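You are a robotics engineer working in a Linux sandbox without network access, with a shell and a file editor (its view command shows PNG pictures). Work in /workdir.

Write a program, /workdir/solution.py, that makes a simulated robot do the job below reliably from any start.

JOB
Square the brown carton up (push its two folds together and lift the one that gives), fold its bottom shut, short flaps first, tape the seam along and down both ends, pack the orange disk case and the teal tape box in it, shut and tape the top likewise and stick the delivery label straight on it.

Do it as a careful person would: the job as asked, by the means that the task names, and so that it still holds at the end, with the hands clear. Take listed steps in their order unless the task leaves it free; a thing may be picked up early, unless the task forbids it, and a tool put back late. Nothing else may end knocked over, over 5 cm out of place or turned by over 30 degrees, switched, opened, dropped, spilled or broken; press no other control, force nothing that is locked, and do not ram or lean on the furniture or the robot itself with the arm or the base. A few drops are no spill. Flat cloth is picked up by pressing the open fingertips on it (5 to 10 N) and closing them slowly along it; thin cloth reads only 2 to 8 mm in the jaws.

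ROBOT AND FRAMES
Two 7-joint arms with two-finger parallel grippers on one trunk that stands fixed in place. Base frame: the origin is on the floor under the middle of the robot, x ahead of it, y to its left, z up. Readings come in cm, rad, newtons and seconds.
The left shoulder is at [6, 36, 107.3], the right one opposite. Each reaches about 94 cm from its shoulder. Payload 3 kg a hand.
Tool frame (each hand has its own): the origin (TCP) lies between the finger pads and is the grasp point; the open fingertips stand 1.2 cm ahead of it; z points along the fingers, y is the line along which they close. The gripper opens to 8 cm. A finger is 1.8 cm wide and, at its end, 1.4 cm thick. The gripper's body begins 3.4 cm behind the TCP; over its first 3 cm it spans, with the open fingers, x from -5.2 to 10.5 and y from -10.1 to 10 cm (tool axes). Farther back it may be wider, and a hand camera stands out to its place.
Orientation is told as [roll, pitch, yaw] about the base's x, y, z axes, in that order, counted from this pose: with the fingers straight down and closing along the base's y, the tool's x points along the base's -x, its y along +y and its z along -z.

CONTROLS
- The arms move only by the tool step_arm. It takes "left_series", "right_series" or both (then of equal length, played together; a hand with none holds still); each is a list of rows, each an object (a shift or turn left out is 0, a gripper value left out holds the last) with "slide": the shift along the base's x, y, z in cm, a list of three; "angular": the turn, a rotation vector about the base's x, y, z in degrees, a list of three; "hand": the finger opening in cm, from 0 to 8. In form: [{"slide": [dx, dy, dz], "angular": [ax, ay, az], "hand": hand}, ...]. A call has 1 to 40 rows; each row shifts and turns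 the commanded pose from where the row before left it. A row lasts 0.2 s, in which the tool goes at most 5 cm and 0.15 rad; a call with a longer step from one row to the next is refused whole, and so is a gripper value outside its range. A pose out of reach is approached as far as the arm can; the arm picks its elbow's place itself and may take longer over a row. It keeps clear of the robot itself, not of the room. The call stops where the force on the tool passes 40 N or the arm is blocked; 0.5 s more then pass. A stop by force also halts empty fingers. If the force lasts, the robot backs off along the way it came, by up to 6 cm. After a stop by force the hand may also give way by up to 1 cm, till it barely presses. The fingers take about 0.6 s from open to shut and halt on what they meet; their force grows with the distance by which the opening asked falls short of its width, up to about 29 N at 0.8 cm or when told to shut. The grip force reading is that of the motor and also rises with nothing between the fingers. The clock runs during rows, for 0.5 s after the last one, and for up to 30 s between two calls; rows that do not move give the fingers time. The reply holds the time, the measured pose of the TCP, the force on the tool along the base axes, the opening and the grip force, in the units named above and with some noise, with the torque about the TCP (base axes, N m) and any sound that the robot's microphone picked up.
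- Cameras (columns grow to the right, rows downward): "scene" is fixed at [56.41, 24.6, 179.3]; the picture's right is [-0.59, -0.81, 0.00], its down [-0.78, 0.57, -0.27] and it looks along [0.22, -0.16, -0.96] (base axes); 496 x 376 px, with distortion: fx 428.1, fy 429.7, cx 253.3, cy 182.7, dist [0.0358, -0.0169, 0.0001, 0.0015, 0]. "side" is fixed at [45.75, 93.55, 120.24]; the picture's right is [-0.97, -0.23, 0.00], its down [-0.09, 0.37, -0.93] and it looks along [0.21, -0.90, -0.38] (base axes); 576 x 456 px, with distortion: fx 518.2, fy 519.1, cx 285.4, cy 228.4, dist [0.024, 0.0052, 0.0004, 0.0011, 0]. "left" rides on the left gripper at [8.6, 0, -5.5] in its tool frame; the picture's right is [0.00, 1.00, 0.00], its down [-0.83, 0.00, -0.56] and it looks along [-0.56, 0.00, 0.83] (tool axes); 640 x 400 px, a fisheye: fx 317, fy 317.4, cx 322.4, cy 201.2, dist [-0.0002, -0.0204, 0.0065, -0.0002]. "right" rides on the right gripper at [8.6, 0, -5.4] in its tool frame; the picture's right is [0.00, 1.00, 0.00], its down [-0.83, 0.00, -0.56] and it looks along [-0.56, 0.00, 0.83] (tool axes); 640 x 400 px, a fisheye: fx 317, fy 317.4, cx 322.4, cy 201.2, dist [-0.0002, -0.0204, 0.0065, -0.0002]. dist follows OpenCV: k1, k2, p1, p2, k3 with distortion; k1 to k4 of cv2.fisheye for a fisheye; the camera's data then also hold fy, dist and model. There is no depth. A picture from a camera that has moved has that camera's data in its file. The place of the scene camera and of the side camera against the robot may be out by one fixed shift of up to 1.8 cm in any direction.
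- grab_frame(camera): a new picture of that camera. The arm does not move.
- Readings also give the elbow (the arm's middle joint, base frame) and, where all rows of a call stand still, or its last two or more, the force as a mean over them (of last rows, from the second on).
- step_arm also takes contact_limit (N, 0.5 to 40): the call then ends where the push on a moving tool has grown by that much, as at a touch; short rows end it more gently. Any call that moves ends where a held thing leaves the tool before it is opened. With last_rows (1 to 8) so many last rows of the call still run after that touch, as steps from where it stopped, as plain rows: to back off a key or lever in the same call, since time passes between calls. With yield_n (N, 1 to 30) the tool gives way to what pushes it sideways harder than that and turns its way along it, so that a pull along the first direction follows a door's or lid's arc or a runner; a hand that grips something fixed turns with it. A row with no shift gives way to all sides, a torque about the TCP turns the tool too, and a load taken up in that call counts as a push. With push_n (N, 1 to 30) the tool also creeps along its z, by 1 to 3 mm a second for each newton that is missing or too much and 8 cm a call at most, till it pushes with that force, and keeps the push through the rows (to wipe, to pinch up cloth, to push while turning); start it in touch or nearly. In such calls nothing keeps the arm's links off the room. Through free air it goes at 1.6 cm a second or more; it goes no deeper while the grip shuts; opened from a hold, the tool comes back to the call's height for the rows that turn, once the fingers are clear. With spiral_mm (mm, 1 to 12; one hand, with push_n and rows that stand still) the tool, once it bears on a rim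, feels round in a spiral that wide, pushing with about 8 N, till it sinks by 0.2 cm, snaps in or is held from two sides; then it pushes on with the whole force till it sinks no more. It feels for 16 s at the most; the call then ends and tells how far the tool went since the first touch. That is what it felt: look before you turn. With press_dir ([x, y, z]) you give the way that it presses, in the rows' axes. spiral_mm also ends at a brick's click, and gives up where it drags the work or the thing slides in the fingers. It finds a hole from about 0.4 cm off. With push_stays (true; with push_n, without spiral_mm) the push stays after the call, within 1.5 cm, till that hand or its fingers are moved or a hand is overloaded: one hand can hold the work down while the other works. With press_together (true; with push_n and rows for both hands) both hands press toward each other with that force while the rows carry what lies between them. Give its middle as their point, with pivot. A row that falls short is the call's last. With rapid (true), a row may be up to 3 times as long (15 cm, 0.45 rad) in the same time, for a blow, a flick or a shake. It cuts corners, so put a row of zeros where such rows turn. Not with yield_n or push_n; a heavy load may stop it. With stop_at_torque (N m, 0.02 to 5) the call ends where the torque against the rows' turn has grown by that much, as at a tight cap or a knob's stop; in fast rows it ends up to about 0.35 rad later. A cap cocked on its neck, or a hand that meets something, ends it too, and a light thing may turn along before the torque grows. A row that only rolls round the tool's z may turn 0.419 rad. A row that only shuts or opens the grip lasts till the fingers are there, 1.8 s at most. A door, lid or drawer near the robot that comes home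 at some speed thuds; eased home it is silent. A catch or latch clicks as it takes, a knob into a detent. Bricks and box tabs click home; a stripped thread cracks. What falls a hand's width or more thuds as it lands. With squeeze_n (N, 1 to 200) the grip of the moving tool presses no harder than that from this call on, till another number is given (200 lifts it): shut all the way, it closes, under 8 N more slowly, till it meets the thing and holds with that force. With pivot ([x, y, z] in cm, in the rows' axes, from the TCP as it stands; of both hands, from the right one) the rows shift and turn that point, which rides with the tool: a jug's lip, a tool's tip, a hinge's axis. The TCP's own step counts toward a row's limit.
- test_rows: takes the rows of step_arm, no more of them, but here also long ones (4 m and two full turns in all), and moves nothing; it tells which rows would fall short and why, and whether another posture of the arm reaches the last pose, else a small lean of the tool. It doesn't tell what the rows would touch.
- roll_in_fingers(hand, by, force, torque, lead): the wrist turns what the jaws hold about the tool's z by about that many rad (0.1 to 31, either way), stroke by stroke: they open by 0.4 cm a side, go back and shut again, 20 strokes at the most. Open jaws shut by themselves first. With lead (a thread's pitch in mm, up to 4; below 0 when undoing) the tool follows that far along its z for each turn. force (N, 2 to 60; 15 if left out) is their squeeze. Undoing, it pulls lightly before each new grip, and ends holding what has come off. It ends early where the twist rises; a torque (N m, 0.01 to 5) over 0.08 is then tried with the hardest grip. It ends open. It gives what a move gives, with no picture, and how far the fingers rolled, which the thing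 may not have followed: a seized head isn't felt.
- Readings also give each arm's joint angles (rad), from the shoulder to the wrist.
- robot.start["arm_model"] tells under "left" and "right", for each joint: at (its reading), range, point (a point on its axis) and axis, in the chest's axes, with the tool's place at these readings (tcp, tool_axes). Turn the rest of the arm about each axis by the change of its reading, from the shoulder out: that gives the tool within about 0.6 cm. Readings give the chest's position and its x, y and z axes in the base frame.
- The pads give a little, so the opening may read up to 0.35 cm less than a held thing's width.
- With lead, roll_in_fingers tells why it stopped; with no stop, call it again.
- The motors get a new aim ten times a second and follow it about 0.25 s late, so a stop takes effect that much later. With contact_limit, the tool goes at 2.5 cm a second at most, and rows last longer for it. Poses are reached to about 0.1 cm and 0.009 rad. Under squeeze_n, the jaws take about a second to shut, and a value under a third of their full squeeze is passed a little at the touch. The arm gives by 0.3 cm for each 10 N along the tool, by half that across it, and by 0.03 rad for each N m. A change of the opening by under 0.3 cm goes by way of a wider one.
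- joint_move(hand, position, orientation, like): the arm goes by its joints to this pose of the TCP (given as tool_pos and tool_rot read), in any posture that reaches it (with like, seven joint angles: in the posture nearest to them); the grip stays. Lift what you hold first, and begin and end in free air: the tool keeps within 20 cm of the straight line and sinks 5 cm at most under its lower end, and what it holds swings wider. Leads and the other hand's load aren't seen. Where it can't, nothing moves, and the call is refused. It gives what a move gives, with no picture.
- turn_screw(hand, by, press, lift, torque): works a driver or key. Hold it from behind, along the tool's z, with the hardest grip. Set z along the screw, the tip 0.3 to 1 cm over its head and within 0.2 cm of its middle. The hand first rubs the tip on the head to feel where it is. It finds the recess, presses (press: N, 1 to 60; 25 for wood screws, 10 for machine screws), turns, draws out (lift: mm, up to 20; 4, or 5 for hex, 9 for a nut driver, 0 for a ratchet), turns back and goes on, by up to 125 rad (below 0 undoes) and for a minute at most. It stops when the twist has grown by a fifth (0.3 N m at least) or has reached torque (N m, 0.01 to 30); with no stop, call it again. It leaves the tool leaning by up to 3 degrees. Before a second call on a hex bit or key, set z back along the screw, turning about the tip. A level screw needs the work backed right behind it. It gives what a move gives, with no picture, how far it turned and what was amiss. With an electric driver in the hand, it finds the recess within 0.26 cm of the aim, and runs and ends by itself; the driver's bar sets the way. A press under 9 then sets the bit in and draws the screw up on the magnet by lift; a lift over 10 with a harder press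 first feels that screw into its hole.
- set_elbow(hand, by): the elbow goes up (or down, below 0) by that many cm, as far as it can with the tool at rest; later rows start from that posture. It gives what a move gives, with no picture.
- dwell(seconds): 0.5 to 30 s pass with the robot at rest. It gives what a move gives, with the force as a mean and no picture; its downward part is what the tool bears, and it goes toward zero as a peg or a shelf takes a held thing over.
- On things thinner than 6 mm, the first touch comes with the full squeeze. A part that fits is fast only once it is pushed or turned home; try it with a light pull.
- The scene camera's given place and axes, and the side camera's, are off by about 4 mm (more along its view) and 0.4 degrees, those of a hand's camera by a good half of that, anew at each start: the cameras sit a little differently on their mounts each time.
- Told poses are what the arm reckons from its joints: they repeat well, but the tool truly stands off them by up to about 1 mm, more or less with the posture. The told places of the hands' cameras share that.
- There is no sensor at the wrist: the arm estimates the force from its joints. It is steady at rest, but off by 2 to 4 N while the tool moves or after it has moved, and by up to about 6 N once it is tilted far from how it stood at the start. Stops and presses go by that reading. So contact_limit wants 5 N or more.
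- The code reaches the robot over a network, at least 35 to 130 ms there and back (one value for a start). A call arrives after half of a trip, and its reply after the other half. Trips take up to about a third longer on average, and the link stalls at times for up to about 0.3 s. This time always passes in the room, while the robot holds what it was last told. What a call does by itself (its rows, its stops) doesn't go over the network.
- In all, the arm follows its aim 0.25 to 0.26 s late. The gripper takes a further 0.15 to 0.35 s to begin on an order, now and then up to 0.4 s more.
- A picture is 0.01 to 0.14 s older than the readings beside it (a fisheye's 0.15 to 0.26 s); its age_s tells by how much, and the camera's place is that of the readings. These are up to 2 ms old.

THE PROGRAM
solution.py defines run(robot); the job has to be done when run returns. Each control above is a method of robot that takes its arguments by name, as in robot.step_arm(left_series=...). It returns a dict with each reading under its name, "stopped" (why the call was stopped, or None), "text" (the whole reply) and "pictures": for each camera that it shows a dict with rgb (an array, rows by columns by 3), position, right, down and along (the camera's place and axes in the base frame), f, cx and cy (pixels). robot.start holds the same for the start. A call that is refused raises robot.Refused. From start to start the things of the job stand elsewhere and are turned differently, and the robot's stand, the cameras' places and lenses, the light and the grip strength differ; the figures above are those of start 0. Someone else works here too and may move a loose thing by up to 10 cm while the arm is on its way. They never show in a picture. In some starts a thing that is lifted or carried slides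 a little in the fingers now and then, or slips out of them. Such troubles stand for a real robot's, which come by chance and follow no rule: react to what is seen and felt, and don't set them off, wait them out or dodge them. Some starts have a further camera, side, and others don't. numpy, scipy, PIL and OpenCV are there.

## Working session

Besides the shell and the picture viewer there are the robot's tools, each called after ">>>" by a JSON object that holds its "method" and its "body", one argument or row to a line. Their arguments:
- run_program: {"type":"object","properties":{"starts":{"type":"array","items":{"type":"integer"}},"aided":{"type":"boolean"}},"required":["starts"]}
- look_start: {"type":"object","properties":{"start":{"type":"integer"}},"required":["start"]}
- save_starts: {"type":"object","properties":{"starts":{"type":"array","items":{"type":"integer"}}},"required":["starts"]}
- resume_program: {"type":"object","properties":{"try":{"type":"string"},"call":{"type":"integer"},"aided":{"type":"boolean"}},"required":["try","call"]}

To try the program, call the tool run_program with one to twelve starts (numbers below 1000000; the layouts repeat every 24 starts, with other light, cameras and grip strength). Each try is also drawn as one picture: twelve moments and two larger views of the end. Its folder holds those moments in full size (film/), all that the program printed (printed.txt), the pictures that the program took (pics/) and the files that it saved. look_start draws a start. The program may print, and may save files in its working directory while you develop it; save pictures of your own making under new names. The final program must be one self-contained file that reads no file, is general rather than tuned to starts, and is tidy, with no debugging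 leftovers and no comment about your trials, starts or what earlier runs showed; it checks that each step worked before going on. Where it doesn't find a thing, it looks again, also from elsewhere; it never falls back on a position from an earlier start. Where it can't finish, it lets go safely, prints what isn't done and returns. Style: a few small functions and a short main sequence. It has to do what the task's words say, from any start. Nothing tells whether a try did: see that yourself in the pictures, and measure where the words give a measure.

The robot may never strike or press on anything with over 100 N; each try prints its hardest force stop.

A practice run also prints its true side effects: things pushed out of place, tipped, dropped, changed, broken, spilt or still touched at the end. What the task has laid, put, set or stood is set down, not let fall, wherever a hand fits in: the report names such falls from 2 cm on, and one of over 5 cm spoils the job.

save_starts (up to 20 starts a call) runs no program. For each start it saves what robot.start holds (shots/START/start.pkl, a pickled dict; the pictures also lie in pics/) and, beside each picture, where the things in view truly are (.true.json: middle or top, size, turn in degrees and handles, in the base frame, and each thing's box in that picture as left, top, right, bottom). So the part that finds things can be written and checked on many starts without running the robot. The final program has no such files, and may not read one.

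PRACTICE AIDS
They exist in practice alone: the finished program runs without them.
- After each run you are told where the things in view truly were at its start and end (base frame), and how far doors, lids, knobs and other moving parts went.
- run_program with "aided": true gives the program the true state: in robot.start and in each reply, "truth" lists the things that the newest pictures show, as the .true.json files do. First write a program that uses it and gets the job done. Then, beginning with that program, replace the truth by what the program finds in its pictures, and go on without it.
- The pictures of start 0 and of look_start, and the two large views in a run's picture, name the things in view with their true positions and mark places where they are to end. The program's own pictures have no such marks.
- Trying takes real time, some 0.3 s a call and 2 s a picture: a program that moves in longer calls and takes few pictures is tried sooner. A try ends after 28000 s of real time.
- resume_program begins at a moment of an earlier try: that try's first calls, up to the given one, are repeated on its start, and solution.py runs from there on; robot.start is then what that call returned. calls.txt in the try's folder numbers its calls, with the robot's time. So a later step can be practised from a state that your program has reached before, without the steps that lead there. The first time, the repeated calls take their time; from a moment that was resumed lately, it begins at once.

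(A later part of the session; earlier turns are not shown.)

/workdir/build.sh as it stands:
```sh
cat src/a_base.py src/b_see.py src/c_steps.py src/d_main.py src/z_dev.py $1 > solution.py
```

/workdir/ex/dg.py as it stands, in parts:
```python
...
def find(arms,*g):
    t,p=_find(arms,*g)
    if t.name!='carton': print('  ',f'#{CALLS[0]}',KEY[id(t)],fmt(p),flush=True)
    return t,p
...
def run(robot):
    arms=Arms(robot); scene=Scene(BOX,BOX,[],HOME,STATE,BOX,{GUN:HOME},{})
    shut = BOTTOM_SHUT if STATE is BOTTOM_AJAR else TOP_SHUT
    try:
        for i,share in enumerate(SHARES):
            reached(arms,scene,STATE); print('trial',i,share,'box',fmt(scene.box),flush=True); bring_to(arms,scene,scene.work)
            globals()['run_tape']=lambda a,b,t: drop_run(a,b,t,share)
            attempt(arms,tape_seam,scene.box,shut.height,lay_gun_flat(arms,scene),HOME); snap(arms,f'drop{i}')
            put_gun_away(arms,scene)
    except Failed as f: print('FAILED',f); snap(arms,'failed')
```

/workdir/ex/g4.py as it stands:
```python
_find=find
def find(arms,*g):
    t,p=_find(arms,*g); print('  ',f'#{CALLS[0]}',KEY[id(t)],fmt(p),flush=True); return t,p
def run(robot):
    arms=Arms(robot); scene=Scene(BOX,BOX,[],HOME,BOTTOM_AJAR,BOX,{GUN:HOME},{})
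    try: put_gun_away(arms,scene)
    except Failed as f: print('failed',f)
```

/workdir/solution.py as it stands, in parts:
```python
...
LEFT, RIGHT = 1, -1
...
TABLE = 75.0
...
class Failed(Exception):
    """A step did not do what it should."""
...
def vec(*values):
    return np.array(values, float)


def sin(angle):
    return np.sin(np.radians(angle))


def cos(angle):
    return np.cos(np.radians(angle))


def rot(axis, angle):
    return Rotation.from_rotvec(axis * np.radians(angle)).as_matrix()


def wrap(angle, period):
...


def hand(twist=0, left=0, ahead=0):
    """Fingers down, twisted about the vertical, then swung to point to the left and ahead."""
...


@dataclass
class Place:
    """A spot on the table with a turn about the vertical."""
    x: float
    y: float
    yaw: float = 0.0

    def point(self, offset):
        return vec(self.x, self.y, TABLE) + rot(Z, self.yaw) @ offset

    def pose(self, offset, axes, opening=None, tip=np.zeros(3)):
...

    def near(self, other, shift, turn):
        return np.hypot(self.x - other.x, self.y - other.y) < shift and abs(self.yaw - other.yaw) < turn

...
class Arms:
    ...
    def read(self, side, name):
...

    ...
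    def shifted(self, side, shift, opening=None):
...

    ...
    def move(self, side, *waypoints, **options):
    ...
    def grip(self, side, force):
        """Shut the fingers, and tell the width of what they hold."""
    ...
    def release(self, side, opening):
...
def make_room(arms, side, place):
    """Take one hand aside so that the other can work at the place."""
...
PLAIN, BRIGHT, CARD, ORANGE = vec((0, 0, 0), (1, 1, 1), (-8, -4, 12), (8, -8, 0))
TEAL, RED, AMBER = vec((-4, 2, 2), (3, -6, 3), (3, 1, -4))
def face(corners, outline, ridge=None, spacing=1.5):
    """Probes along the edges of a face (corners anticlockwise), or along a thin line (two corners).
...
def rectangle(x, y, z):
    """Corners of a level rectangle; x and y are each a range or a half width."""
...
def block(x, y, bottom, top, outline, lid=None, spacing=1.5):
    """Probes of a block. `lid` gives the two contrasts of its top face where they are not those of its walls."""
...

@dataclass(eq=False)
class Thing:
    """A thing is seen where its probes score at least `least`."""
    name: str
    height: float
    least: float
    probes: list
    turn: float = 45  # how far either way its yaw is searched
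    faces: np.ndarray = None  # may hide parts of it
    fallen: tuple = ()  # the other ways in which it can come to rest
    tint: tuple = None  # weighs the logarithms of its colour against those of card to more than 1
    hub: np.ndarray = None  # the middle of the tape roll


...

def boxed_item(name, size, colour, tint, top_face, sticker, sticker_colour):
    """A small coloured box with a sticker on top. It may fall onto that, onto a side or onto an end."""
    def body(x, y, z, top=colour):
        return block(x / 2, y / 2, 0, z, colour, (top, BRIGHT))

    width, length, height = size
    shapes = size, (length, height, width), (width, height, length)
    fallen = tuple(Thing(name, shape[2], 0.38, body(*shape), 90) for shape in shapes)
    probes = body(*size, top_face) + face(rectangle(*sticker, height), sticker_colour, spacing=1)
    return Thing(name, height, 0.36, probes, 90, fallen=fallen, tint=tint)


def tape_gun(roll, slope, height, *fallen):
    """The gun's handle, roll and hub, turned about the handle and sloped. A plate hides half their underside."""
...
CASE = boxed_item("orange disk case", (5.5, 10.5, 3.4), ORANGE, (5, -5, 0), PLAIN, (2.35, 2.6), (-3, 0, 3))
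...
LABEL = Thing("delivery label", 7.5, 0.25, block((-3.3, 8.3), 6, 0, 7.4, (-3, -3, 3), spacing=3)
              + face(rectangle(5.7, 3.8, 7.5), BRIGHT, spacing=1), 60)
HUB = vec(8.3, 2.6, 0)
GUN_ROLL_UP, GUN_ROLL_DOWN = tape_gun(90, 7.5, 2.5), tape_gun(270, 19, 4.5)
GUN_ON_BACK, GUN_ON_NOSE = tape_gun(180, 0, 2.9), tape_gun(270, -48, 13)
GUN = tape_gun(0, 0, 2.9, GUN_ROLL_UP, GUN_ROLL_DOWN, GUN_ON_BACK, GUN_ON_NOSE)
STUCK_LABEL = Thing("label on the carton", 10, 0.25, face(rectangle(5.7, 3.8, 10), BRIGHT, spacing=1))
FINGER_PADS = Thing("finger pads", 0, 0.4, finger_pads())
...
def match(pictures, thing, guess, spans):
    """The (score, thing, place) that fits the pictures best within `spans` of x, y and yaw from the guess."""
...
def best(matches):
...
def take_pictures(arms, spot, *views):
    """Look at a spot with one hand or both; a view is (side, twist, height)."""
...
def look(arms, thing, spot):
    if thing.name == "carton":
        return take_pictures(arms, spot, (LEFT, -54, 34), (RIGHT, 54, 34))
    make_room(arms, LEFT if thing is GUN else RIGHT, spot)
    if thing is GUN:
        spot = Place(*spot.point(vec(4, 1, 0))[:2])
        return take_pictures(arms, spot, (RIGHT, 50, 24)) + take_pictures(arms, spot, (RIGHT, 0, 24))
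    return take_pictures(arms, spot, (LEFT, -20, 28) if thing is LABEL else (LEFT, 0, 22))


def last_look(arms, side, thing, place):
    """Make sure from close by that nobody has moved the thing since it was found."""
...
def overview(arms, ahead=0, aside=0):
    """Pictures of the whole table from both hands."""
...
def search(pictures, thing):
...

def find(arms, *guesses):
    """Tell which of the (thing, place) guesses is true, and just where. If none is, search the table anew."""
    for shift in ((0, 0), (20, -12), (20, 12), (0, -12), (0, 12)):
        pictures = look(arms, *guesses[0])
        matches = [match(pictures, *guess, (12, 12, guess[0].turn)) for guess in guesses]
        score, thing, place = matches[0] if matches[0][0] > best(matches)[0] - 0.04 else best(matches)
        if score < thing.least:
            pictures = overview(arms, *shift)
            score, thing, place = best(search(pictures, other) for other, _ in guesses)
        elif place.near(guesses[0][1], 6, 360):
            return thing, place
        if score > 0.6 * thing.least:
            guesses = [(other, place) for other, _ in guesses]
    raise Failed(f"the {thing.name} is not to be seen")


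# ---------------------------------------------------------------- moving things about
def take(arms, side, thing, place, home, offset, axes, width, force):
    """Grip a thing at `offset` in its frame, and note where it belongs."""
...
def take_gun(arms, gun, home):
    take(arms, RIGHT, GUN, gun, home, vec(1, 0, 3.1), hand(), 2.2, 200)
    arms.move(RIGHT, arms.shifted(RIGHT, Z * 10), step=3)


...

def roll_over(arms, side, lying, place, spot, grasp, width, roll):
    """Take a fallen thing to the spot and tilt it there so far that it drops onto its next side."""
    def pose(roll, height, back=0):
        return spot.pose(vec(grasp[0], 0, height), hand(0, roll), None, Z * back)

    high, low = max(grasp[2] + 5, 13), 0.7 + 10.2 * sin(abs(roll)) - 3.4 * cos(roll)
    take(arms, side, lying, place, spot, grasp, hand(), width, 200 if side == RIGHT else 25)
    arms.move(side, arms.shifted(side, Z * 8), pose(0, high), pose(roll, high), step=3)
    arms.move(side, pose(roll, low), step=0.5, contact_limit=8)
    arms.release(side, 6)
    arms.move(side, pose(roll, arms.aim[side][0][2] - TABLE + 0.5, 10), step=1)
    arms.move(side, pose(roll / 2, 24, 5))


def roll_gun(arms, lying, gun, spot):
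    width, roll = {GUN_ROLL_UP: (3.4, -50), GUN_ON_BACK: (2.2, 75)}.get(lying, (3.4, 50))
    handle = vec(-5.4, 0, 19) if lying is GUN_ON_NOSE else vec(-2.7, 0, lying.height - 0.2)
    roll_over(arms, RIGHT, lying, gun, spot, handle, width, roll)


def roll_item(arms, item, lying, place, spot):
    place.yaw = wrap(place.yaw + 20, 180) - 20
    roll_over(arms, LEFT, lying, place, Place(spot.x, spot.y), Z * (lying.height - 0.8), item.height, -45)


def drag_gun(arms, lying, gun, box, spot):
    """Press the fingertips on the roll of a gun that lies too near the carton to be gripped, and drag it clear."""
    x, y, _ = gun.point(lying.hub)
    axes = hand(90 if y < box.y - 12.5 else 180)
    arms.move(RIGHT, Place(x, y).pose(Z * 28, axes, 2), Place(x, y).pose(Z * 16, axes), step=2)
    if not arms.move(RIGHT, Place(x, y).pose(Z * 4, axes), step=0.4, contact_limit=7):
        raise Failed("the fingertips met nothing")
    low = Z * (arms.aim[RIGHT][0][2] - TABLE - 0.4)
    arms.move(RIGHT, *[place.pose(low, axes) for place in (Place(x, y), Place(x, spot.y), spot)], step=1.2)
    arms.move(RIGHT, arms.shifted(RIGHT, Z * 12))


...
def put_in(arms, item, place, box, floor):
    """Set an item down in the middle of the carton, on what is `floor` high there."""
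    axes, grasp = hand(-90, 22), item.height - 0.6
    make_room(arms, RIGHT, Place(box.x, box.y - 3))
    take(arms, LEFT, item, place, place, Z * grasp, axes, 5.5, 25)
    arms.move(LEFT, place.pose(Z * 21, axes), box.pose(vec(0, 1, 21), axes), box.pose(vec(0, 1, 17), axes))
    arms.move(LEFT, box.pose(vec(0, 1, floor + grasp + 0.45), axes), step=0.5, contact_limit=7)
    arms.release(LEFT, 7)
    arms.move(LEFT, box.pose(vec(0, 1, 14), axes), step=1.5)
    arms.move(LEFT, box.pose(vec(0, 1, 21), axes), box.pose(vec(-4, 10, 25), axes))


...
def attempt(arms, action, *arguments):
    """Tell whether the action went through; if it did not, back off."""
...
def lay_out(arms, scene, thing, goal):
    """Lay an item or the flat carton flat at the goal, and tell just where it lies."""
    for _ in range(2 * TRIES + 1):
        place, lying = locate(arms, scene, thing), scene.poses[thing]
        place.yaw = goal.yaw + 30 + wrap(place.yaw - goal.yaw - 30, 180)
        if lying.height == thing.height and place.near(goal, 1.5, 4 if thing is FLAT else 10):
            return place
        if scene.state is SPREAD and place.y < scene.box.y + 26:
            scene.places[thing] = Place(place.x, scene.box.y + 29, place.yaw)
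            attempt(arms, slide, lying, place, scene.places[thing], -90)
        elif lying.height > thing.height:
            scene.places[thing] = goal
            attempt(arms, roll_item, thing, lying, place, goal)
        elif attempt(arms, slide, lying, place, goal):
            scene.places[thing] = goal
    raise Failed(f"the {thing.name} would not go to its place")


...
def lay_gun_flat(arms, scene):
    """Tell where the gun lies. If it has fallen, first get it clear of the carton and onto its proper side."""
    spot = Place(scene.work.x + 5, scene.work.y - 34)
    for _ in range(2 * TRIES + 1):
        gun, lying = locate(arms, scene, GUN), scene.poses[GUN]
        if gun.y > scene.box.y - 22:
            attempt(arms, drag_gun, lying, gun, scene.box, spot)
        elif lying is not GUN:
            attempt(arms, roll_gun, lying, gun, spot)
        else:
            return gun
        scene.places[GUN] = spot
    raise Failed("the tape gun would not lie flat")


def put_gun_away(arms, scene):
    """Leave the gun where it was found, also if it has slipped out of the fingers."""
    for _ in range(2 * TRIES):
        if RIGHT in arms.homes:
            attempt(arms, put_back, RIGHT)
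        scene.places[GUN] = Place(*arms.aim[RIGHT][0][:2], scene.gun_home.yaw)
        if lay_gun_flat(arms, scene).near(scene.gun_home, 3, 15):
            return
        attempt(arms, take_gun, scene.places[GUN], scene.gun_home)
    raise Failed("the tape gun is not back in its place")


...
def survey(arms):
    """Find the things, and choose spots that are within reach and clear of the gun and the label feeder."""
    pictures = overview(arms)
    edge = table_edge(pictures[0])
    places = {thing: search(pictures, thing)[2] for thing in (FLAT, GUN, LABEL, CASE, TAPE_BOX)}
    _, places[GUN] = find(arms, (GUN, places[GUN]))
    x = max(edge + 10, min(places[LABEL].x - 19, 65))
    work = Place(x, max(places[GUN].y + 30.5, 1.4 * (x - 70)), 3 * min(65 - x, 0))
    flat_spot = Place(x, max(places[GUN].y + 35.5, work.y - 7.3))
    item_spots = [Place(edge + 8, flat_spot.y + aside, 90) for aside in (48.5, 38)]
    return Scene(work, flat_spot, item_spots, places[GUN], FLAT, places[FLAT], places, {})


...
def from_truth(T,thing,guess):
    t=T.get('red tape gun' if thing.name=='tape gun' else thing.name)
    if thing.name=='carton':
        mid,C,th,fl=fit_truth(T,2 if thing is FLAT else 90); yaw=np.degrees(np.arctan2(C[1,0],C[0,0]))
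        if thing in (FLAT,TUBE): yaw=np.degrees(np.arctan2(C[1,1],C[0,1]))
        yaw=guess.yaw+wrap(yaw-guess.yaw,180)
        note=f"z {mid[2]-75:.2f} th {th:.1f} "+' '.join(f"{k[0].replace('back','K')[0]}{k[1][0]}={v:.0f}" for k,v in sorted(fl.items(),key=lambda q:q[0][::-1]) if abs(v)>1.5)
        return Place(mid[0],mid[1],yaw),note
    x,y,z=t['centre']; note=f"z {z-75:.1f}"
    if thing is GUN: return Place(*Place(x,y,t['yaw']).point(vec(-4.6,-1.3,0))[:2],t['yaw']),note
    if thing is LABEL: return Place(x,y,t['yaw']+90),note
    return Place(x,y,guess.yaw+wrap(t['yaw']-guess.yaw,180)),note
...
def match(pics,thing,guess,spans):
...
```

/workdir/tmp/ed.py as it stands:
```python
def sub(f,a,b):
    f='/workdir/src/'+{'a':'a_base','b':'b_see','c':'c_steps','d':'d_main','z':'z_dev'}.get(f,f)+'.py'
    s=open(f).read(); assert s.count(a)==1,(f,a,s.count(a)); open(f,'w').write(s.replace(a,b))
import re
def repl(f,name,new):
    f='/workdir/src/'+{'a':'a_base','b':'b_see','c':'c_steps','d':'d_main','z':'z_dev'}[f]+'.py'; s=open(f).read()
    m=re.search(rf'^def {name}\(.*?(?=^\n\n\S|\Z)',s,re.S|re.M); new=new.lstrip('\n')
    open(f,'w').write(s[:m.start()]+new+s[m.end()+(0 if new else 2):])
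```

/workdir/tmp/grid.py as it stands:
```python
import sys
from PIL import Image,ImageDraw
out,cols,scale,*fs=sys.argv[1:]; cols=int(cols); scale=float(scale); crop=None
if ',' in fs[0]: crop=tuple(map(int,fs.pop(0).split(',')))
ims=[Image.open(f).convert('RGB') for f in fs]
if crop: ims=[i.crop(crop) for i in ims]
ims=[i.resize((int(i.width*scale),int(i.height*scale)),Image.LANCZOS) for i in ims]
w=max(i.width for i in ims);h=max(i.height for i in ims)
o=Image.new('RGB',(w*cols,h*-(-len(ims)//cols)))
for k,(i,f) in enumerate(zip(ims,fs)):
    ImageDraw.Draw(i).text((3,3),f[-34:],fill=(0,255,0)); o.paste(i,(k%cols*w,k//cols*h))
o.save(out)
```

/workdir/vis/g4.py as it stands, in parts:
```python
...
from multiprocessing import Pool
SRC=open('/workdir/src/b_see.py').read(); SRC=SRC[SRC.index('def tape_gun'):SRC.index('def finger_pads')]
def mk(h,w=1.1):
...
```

View /workdir/tmp/o.png

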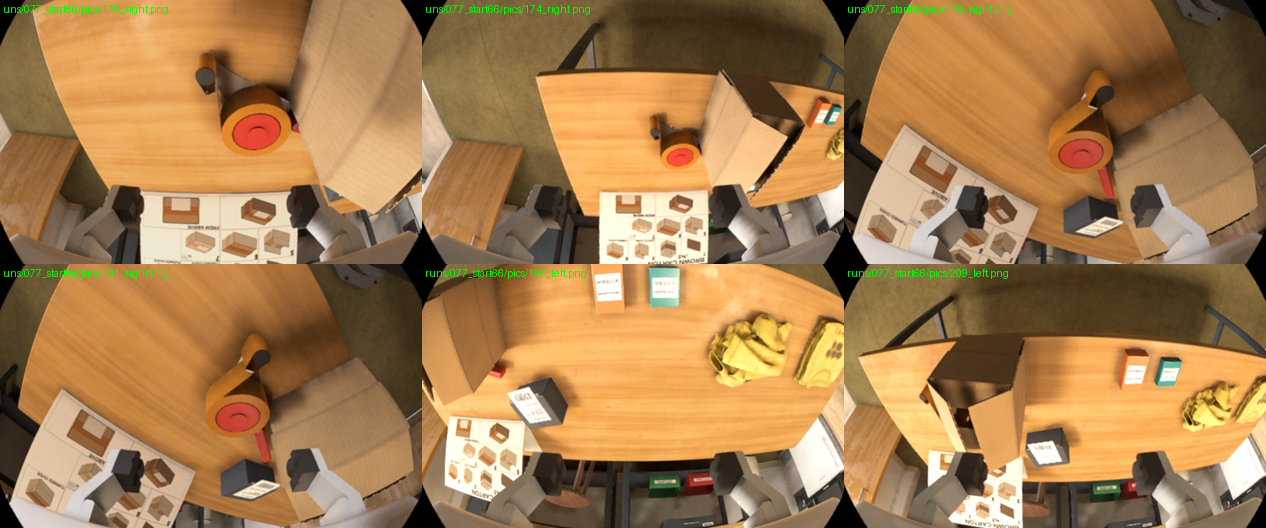

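```bash
cd /workdir && cat > tmp/e1.py <<'E'
from ed import *
sub('a','''    def near(self''','''    def shifted(self, offset):
        return Place(*self.point(offset)[:2], self.yaw)

    def near(self''')
sub('b','''@dataclass(eq=False)
class Thing:''','''@dataclass
class Grasp:
    point: np.ndarray
    width: float
    force: float
    tilt: float = 0  # what makes a fallen thing drop onto its next side


@dataclass(eq=False)
class Thing:''')
sub('b','''    hub: np.ndarray = None  # the middle of the tape roll
''','''    grasp: Grasp = None
''')
repl('b','boxed_item','''def boxed_item(name, size, colour, tint, top_face, sticker, sticker_colour):
    """A small coloured box with a sticker on top. It may fall onto that, onto a side or onto an end."""
    def lying(x, y, z, top=colour):
        probes = block(x / 2, y / 2, 0, z, colour, (top, BRIGHT))
        return Thing(name, z, 0.37, probes, 90, grasp=Grasp(Z * (z - 0.6), min(x, y), 25, -45))

    width, length, height = size
    item = lying(*size, top_face)
    item.probes += face(rectangle(*sticker, height), sticker_colour, spacing=1)
    item.fallen, item.tint = (lying(*size), lying(length, height, width), lying(width, height, length)), tint
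    return item
''')
repl('b','tape_gun','''def tape_gun(roll, slope, height, grip_at, tilt=0, fallen=()):
    """The gun about the middle of its tape roll, turned about the handle and sloped."""
    hub = vec(8.3, 2.6, 0)
    probes = block((-10.6, 2.3), 1.1, -1.5, 1.5, RED) + face(rectangle((-10.6, 2.3), 1.1, -1.5)[::-1], RED, PLAIN)
    for up in (1, -1):  # a plate hides half of the underside
        for radius, *contrasts in ((3.8, RED), (5, AMBER, PLAIN)):
            rim = [hub + (radius * cos(a), radius * sin(a) * up, 2.55 * up) for a in range(0, 360, 20)]
            probes += [probe for probe in face(rim, *contrasts, spacing=2) if up > 0 or probe[0][1] > 4]
    axes = rot(Y, -slope) @ rot(X, roll)
    origin = vec(*-axes[:2] @ hub, height)
    probes = [(origin + axes @ point, axes @ along, axes @ normal, *rest) for point, along, normal, *rest in probes]
    grasp = Grasp(origin + axes @ X * grip_at + 0.2 * Z, 3.4 if roll % 180 else 2.2, 200, tilt)
    return Thing("tape gun", height, 0.3, probes, 180, fallen=fallen, grasp=grasp)
''')
sub('b','''HUB = vec(8.3, 2.6, 0)
GUN_ROLL_UP, GUN_ROLL_DOWN = tape_gun(90, 7.5, 2.5), tape_gun(270, 19, 4.5)
GUN_ON_BACK, GUN_ON_NOSE = tape_gun(180, 0, 2.9), tape_gun(270, -48, 13)
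GUN = tape_gun(0, 0, 2.9, GUN_ROLL_UP, GUN_ROLL_DOWN, GUN_ON_BACK, GUN_ON_NOSE)
''','''GUN_ROLL_UP, GUN_ROLL_DOWN = tape_gun(90, 7.5, 2.5, -2.7, -50), tape_gun(270, 19, 4.5, -2.7, 50)
GUN_ON_BACK, GUN_ON_NOSE = tape_gun(180, 0, 2.9, -2.7, 75), tape_gun(270, -48, 13, -8, 50)
GUN = tape_gun(0, 0, 2.9, 1, fallen=(GUN_ROLL_UP, GUN_ROLL_DOWN, GUN_ON_BACK, GUN_ON_NOSE))
''')
sub('b','''        spot = Place(*spot.point(vec(4, 1, 0))[:2])
        return take_pictures(arms, spot, (RIGHT, 50, 24)) + take_pictures(arms, spot, (RIGHT, 0, 24))''','''        spot = spot.shifted(-4 * X)
        return take_pictures(arms, spot, (RIGHT, 50, 25)) + take_pictures(arms, spot, (RIGHT, 0, 25))''')
repl('c','take','''def take(arms, side, thing, place, home, axes):
    """Grip a thing, and note where it belongs."""
    def pose(height, opening=None):
        return place.pose(thing.grasp.point + Z * height, axes, opening)

    arms.move(side, pose(16, 8), pose(5))
    last_look(arms, side, thing, place)
    arms.move(side, pose(0), step=0.5, contact_limit=10)
    if abs(arms.grip(side, thing.grasp.force) - thing.grasp.width) > 0.5:
        arms.release(side, 8)
        raise Failed(f"the fingers missed the {thing.name}")
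    arms.homes[side] = home.pose(thing.grasp.point, axes)
''')
sub('c','take(arms, RIGHT, GUN, gun, home, vec(1, 0, 3.1), hand(), 2.2, 200)','take(arms, RIGHT, GUN, gun, home, hand())')
repl('c','roll_gun','');repl('c','roll_item','')
repl('c','roll_over','''def roll_over(arms, side, lying, place, spot):
    """Take a fallen thing to the spot and tilt it there so far that it drops onto its next side."""
    def pose(tilt, height, back=0):
        return spot.pose(vec(x, 0, height), hand(0, tilt), None, Z * back)

    (x, _, z), tilt = lying.grasp.point, lying.grasp.tilt
    high, low = max(z + 5, 13), 0.7 + 10.2 * sin(abs(tilt)) - 3.4 * cos(tilt)
    take(arms, side, lying, place, spot, hand())
    arms.move(side, arms.shifted(side, Z * 8), pose(0, high), pose(tilt, high), step=3)
    arms.move(side, pose(tilt, low), step=0.5, contact_limit=8)
    arms.release(side, 6)
    arms.move(side, pose(tilt, arms.aim[side][0][2] - TABLE + 0.5, 10), step=1)
    arms.move(side, pose(tilt / 2, 24, 5))
''')
repl('c','drag_gun','''def drag_gun(arms, gun, box, spot):
    """Press the fingertips on the roll of a gun that lies too near the carton to be gripped, and drag it clear."""
    def pose(x, y, height):
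        return Place(x, y).pose(Z * height, hand(90 if gun.y < box.y - 12.5 else 180), 2)

    arms.move(RIGHT, pose(gun.x, gun.y, 28), pose(gun.x, gun.y, 16), step=2)
    if not arms.move(RIGHT, pose(gun.x, gun.y, 4), step=0.4, contact_limit=7):
        raise Failed("the fingertips met nothing")
    low = arms.aim[RIGHT][0][2] - TABLE - 0.4
    arms.move(RIGHT, pose(gun.x, gun.y, low), pose(gun.x, spot.y, low), pose(spot.x, spot.y, low), step=1.2)
    arms.move(RIGHT, arms.shifted(RIGHT, Z * 12))
''')
sub('c','''    axes, grasp = hand(-90, 22), item.height - 0.6
''','''    axes = hand(-90, 22)
''')
sub('c','take(arms, LEFT, item, place, place, Z * grasp, axes, 5.5, 25)','take(arms, LEFT, item, place, place, axes)')
sub('c','box.pose(vec(0, 1, floor + grasp + 0.45), axes)','box.pose(vec(0, 1, floor + 0.45) + item.grasp.point, axes)')
sub('d','''            scene.places[thing] = goal
            attempt(arms, roll_item, thing, lying, place, goal)
''','''            scene.places[thing], place.yaw = goal, wrap(place.yaw + 20, 180) - 20
            attempt(arms, roll_over, LEFT, lying, place, Place(goal.x, goal.y))
''')
sub('d','Place(scene.work.x + 5, scene.work.y - 34)','Place(scene.work.x + 9, scene.work.y - 34)')
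sub('d','''        if gun.y > scene.box.y - 22:
            attempt(arms, drag_gun, lying, gun, scene.box, spot)''','''        if max(gun.y, gun.shifted(lying.grasp.point).y) > scene.box.y - 21:
            attempt(arms, drag_gun, gun, scene.box, spot)''')
sub('d','attempt(arms, roll_gun, lying, gun, spot)','attempt(arms, roll_over, RIGHT, lying, gun, spot)')
sub('d','Place(*arms.aim[RIGHT][0][:2], scene.gun_home.yaw)','Place(*arms.aim[RIGHT][0][:2], scene.gun_home.yaw).shifted(-GUN.grasp.point)')
sub('d','''    x = max(edge + 10, min(places[LABEL].x - 19, 65))
    work = Place(x, max(places[GUN].y + 30.5,''','''    handle = places[GUN].shifted(GUN.grasp.point)
    x = max(edge + 10, min(places[LABEL].x - 19, 65))
    work = Place(x, max(handle.y + 30.5,''')
sub('d','max(places[GUN].y + 35.5','max(handle.y + 35.5')
sub('z','vec(-4.6,-1.3,0)','vec(3.7,1.3,0)')
E
cd tmp && python3 e1.py; cd ..; awk 'length>120' src/[abcd]_*.py
sh build.sh ex/g4.py; echo "HOME=Place(83,-43.5,2).shifted(vec(8.3,2.6,0)); BOX=Place(67,-4.8,-5)" >> solution.py; python3 -c "
import solution as s
for g in (s.GUN,*s.GUN.fallen,s.CASE,*s.CASE.fallen): print(g.grasp)"; rm -f looks.txt moves.txt
```

```text
Grasp(point=array([-7.3, -2.6,  3.1]), width=2.2, force=200, tilt=0)
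Grasp(point=array([-1.05665254e+01, -5.77315973e-16,  2.34757928e+00]), width=3.4, force=200, tilt=-50)
Grasp(point=array([-1.12471815e+01,  5.77315973e-16,  3.82096598e+00]), width=3.4, force=200, tilt=50)
Grasp(point=array([-11. ,   2.6,   3.1]), width=2.2, force=200, tilt=75)
Grasp(point=array([-8.97465234e+00,  5.77315973e-16,  1.91451586e+01]), width=3.4, force=200, tilt=50)
Grasp(point=array([0. , 0. , 2.8]), width=5.5, force=25, tilt=-45)
Grasp(point=array([0. , 0. , 2.8]), width=5.5, force=25, tilt=-45)
Grasp(point=array([0. , 0. , 4.9]), width=3.4, force=25, tilt=-45)
Grasp(point=array([0. , 0. , 9.9]), width=3.4, force=25, tilt=-45)
```

>>> {"method": "resume_program", "body": {
  "try": "075_start66",
  "call": 132
}}

```text
start 66: the program ran to its end; ended at 443 s after 55 calls; force stops 0; side effects: none; picture: runs/078_start66/film.png
truly, at the start (base frame, cm): brown carton middle [65.9, -9.1, 75.2], turned -80.0 degrees; orange disk case middle [74.2, 8.9, 76.7], turned 116.0 degrees; brown carton inside top [61.8, -9.8, 82.8], turned -80.0 degrees; teal tape box middle [68.0, 22.8, 76.2], turned -166.0 degrees; delivery label middle [91.4, 7.6, 82.5], turned -76.0 degrees; brown carton back wall middle [68.6, -23.8, 76.1], turned to 178.0 degrees (shut 90.0, open 0.0); brown carton back bottom flap middle [60.1, -25.4, 76.1], turned to 0.0 degrees (shut 90.0, open 0.0); brown carton right bottom flap middle [61.0, -28.3, 75.4], turned to -0.0 degrees (shut 90.0, open 0.0); brown carton back top flap middle [77.1, -22.3, 76.1], turned to 0.0 degrees (shut 90.0, open 0.0); brown carton front bottom flap middle [57.4, -10.6, 75.2], turned to 0.0 degrees (shut 90.0, open 0.0); brown carton left wall middle [65.4, -6.1, 75.8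], turned to 2.0 degrees (shut 90.0, open 0.0); brown carton left bottom flap middle [57.3, -7.6, 75.8], turned to 0.0 degrees (shut 90.0, open 0.0); brown carton front top flap middle [74.4, -7.5, 75.2], turned to 0.0 degrees (shut 90.0, open 0.0); brown carton left top flap middle [73.5, -4.6, 75.8], turned to 0.0 degrees (shut 90.0, open 0.0); red tape gun middle [87.7, -41.7, 77.9], turned 1.0 degrees; label feeder middle [93.9, 8.2, 78.7], turned -76.0 degrees
truly, at the end (base frame, cm): brown carton middle [65.9, -12.2, 87.4], turned -5.0 degrees; orange disk case middle [64.9, 29.9, 76.7], turned 92.0 degrees; brown carton inside top [66.5, -4.5, 91.6], turned -5.0 degrees; teal tape box middle [65.1, 40.4, 76.2], turned 93.0 degrees; delivery label middle [91.4, 7.6, 82.5], turned -76.0 degrees; red tape gun middle [87.7, -41.5, 77.9], turned 2.0 degrees; brown carton front bottom flap middle [66.1, -9.2, 94.5], turned to 52.7 degrees (shut 90.0, open 0.0); brown carton back bottom flap middle [67.6, 0.0, 94.5], turned to 52.8 degrees (shut 90.0, open 0.0); brown carton right bottom flap middle [73.7, -5.0, 91.3], turned to 98.3 degrees (shut 90.0, open 0.0); brown carton front top flap middle [65.9, -12.1, 78.8], turned to 1.1 degrees (shut 90.0, open 0.0); brown carton right wall middle [77.5, -5.5, 87.4], turned to 87.4 degrees (shut 90.0, open 0.0); brown carton back wall middle [67.8, 3.0, 87.4], turned to 92.6 degrees (shut 90.0, open 0.0); brown carton left bottom flap middle [60.0, -4.1, 91.3], turned to 97.7 degrees (shut 90.0, open 0.0); brown carton left wall middle [56.2, -3.6, 87.4], turned to 87.4 degrees (shut 90.0, open 0.0); brown carton right top flap middle [77.4, -5.5, 79.2], turned to 1.2 degrees (shut 90.0, open 0.0); brown carton back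 top flap middle [67.8, 3.0, 78.8], turned to 1.4 degrees (shut 90.0, open 0.0)
truly, parts that move: brown carton back wall turns from 90 (shut) to 0 (open) degrees: 178 at the start, 92.6 to 178 on the way, 92.6 at the end; brown carton back bottom flap turns from 90 (shut) to 0 (open) degrees: 0 at the start, 0 to 52.8 on the way, 52.8 at the end; brown carton right bottom flap turns from 90 (shut) to 0 (open) degrees: -0 at the start, -0 to 98.3 on the way, 98.3 at the end; brown carton back top flap turns from 90 (shut) to 0 (open) degrees: 0 at the start, 0 to 1.4 on the way, 1.4 at the end; brown carton front bottom flap turns from 90 (shut) to 0 (open) degrees: 0 at the start, 0 to 52.7 on the way, 52.7 at the end; brown carton left wall turns from 90 (shut) to 0 (open) degrees: 2 at the start, 2 to 87.4 on the way, 87.4 at the end; brown carton left bottom flap turns from 90 (shut) to 0 (open) degrees: 0 at the start, 0 to 97.7 on the way, 97.7 at the end; brown carton front top flap turns from 90 (shut) to 0 (open) degrees: 0 at the start, 0 to 1.1 on the way, 1.1 at the end
   #7 GUN 79.3 -18.6 -111
   #18 GUN 76.1 -38.8 -110
take_gun: the tape gun has moved
   at #21 ['take_gun:743', 'take:513']
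   #37 GUN 76.1 -38.8 -110
   #55 GUN 91.2 -40.5 2
```

```bash
cd /workdir && grep -E "AJAR| GUN |SPREAD" runs/075_start65/looks.txt | grep '#' | cut -c1-60 | head -14; sed -n '/#18 /,/#37/p' runs/078_start66/looks.txt | grep '#'; sh build.sh ex/dg.py; echo "HOME=Place(72.2,-41.8,8).shifted(vec(8.3,2.6,0)); BOX=Place(65,-7); STATE=BOTTOM_AJAR; SHARES=(.3,.5,.62,.7,.78,.86)" >> solution.py
```

```text
2 #11 GUN 72.1 -42.1 9 s0.52  
15 #108 BOTTOM_AJAR 65.1 -7.5 0 s0.66  
16 #115 GUN 72.1 -42.1 8 s0.54  
17 #118 GUN 72.2 -42.1 8 s0.52  
18 #159 GUN 73.3 -41.8 10 s0.53  
21 #192 SPREAD 64.6 -7.3 -1 s0.65  
27 #223 SPREAD 64.6 -7.4 -1 s0.65  
32 #250 SPREAD 64.6 -7.3 -1 s0.66  
35 #271 TOP_AJAR 64.2 -7.8 -1 s0.66  
36 #278 GUN 73.2 -41.8 10 s0.54  
37 #281 GUN 73.4 -41.7 10 s0.50  
38 #321 GUN 73.3 -42.2 10 s0.54  
2 #18 GUN 76.1 -38.8 -110 s0.52  
3 #21 GUN 79.6 -29.3 -111 s0.35  
4 #30 GUN 76.2 -38.8 -110 s0.53  
5 #37 GUN 76.1 -38.8 -110 s0.53  
```

>>> {"method": "resume_program", "body": {
  "try": "075_start65",
  "call": 108
}}

```text
start 65: the program ran to its end; ended at 813 s after 196 calls; force stops 0; side effects: none; picture: runs/079_start65/film.png
truly, at the start (base frame, cm): brown carton middle [68.8, -5.9, 75.2], turned -74.0 degrees; orange disk case middle [60.8, 19.7, 76.7], turned 65.0 degrees; brown carton inside top [64.8, -7.1, 82.8], turned -74.0 degrees; teal tape box middle [72.9, 20.8, 76.2], turned -98.0 degrees; delivery label middle [87.1, 14.7, 82.5], turned -123.0 degrees; brown carton left bottom flap middle [60.0, -5.3, 75.8], turned to 0.0 degrees (shut 90.0, open 0.0); brown carton front bottom flap middle [60.5, -8.3, 75.2], turned to 0.0 degrees (shut 90.0, open 0.0); brown carton back bottom flap middle [64.7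, -22.7, 76.1], turned to 0.0 degrees (shut 90.0, open 0.0); brown carton left wall middle [68.0, -3.0, 75.8], turned to 2.0 degrees (shut 90.0, open 0.0); brown carton right bottom flap middle [66.0, -25.5, 75.4], turned to -0.0 degrees (shut 90.0, open 0.0); brown carton back wall middle [73.0, -20.3, 76.1], turned to 178.0 degrees (shut 90.0, open 0.0); brown carton right wall middle [73.9, -23.2, 75.4], turned to 2.0 degrees (shut 90.0, open 0.0); brown carton left top flap middle [75.9, -0.7, 75.8], turned to 0.0 degrees (shut 90.0, open 0.0); brown carton front top flap middle [77.1, -3.5, 75.2], turned to 0.0 degrees (shut 90.0, open 0.0); brown carton back top flap middle [81.3, -17.8, 76.1], turned to 0.0 degrees (shut 90.0, open 0.0); red tape gun middle [76.6, -39.8, 77.9], turned 8.0 degrees
truly, at the end (base frame, cm): brown carton middle [64.9, -15.1, 87.4], turned 1.0 degrees; orange disk case middle [59.8, 41.9, 76.7], turned 89.0 degrees; brown carton inside top [64.7, -7.4, 91.6], turned 1.0 degrees; teal tape box middle [59.9, 31.4, 76.2], turned -91.0 degrees; delivery label middle [87.1, 14.7, 82.5], turned -123.0 degrees; brown carton front bottom flap middle [64.8, -12.0, 94.5], turned to 53.3 degrees (shut 90.0, open 0.0); brown carton left bottom flap middle [58.2, -7.7, 91.3], turned to 97.7 degrees (shut 90.0, open 0.0); brown carton left wall middle [54.4, -7.6, 87.4], turned to 87.4 degrees (shut 90.0, open 0.0); brown carton back bottom flap middle [65.3, -2.8, 94.5], turned to 53.3 degrees (shut 90.0, open 0.0); brown carton right bottom flap middle [72.0, -7.1, 91.3], turned to 97.6 degrees (shut 90.0, open 0.0); brown carton left top flap middle [54.4, -7.6, 79.2], turned to -0.0 degrees (shut 90.0, open 0.0); brown carton back wall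 middle [65.3, 0.3, 87.4], turned to 92.6 degrees (shut 90.0, open 0.0); brown carton front top flap middle [64.9, -15.0, 78.8], turned to 1.2 degrees (shut 90.0, open 0.0); brown carton right wall middle [75.7, -7.2, 87.4], turned to 87.4 degrees (shut 90.0, open 0.0); brown carton back top flap middle [65.3, 0.2, 78.8], turned to 1.0 degrees (shut 90.0, open 0.0)
truly, parts that move: brown carton left bottom flap turns from 90 (shut) to 0 (open) degrees: 0 at the start, 0 to 164.5 on the way, 97.7 at the end; brown carton front bottom flap turns from 90 (shut) to 0 (open) degrees: 0 at the start, -2 to 90.5 on the way, 53.3 at the end; brown carton back bottom flap turns from 90 (shut) to 0 (open) degrees: 0 at the start, 0 to 90.5 on the way, 53.3 at the end; brown carton left wall turns from 90 (shut) to 0 (open) degrees: 2 at the start, 2 to 135 on the way, 87.4 at the end; brown carton right bottom flap turns from 90 (shut) to 0 (open) degrees: -0 at the start, -0 to 164.3 on the way, 97.6 at the end; brown carton back wall turns from 90 (shut) to 0 (open) degrees: 178 at the start, 45 to 178 on the way, 92.6 at the end; brown carton right wall turns from 90 (shut) to 0 (open) degrees: 2 at the start, 2 to 135 on the way, 87.4 at the end; brown carton left top flap turns from 90 (shut) to 0 (open) degrees: 0 at the start, 0 to 0 on the way, -0 at the end
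trial 0 0.3 box 65.0 -7.5 0
   #11 GUN 79.9 -38.4 8
tape_seam: dropped
   at #25 ['tape_seam:751', '<lambda>:1183']
   #41 GUN_ON_BACK 71.9 -20.5 -3
   #52 GUN_ON_BACK 73.7 -40.7 -3
   #69 GUN_ON_NOSE 71.8 -36.8 44
   #93 GUN 71.8 -31.2 48
   #111 GUN 80.2 -37.9 9
trial 1 0.5 box 65.1 -7.5 1
   #122 GUN 80.3 -37.9 9
tape_seam: dropped
   at #136 ['tape_seam:751', '<lambda>:1183']
FAILED the tape gun is not to be seen
```

```bash
cd /workdir && R=runs/079_start65; python3 tmp/grid.py tmp/o.png 3 0.8 $R/drop0.png $R/drop1.png $R/failed.png; awk '/#/{printf "\n%s %s",$1,$2; $1=$2=""} {gsub(/GUN_/,""); gsub(/ +/," "); printf " |%s",$0}' $R/looks.txt | tail -10 | head -2 | cut -c1-220
```

```text
17 #145 | GUN 74.6 -24.5 -146 s0.10 | ROLL_UP 79.4 -19.7 -136 s0.12  | ROLL_DOWN 80.2 -18.3 -91 s0.21  | ON_BACK 77.3 -18.9 -5 s0.09  | ON_NOSE 80.3 -18.4 122 s0.13 
18 #149 | GUN 59.4 30.7 -74 s0.10 | ROLL_UP 59.5 23.9 -91 s0.12  | ROLL_DOWN 56.5 20.4 -103 s0.16  | ON_BACK 55.6 23.4 -99 s0.12  | ON_NOSE 57.2 39.2 39 s0.14 
```

View /workdir/tmp/o.png

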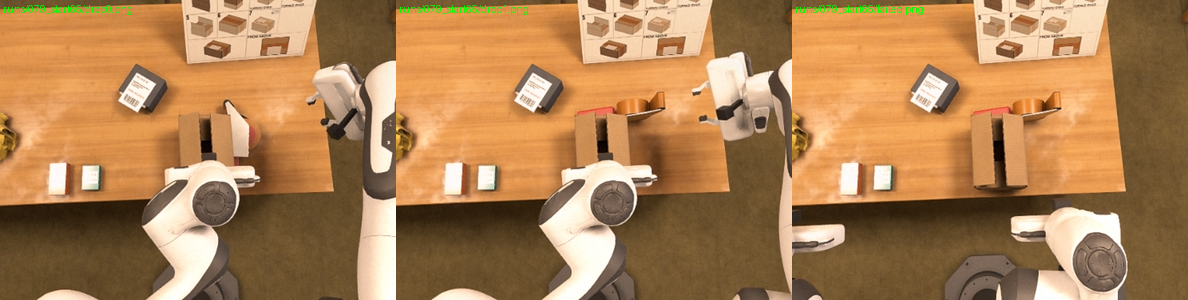

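```bash
cd /workdir && cat > tmp/e1.py <<'E'
from ed import *
repl('b','look','''def look(arms, thing, spot, turn=0):
    """Close pictures of a spot. With `turn`, those of the smaller things are taken from farther out."""
    if thing.name == "carton":
        return take_pictures(arms, spot, (LEFT, -54, 34), (RIGHT, 54, 34))
    make_room(arms, LEFT if thing is GUN else RIGHT, spot)
    if thing is GUN:
        return sum((take_pictures(arms, spot.shifted(-4 * X), (RIGHT, twist + turn, 25)) for twist in (50, 0)), [])
    return take_pictures(arms, spot, (LEFT, -20 - turn, 28) if thing is LABEL else (LEFT, -turn, 22))
''')
repl('b','find','''def find(arms, *guesses):
    """Tell which of the (thing, place) guesses is true, and just where. If none is, search the table anew."""
    turn = 0
    for shift in ((0, 0), (20, -12), (20, 12), (0, -12), (0, 12)):
        pictures = look(arms, *guesses[0], turn)
        matches = [match(pictures, thing, place, (12, 12, thing.turn)) for thing, place in guesses]
        score, thing, place = matches[0] if matches[0][0] > best(matches)[0] - 0.04 else best(matches)
        if score < thing.least:
            pictures, turn = overview(arms, *shift), 50 - turn
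            score, thing, place = best(matches + [search(pictures, other) for other, _ in guesses])
        elif place.near(guesses[0][1], 6, 360):
            return thing, place
        if score > 0.6 * thing.least:
            guesses = [(other, place) for other, _ in guesses]
    raise Failed(f"the {thing.name} is not to be seen")
''')
E
cd tmp && python3 e1.py; cd ..; awk 'length>120' src/[abcd]_*.py
sed -i 's/^    try:\n        for i,share/XX/' ex/dg.py; python3 - <<'E'
s=open('/workdir/ex/dg.py').read()
s=s.replace("    try:\n        for i,share","    try:\n        if FIRST: put_gun_away(arms,scene)\n        for i,share")
open('/workdir/ex/dg.py','w').write(s)
E
grep -n "back_off" runs/079_start65/moves.txt | tail -2 | cut -c1-50; grep -E "^(24[4-9]|25[0-2]) " runs/079_start65/calls.txt | tr '\n' ';'
sh build.sh ex/dg.py; echo "HOME=Place(72.2,-41.8,8).shifted(vec(8.3,2.6,0)); BOX=Place(65,-7); STATE=BOTTOM_AJAR; FIRST=True; SHARES=(.4,.62,.7,.78,.86)" >> solution.py; grep -c . runs/079_start65/calls.txt
```

```text
110:#137 back_off:536 t551.7 | l p[57.28 -7.73 93.
111:#138 back_off:536 t554.2 | l p[57.28 -7.6 107.
244 545.6 s step_arm;245 550.2 s step_arm;246 551.7 s step_arm;247 554.2 s step_arm;248 554.3 s grab_frame;249 557.1 s step_arm;250 561.5 s step_arm;251 562.6 s dwell;252 562.7 s grab_frame;304
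```

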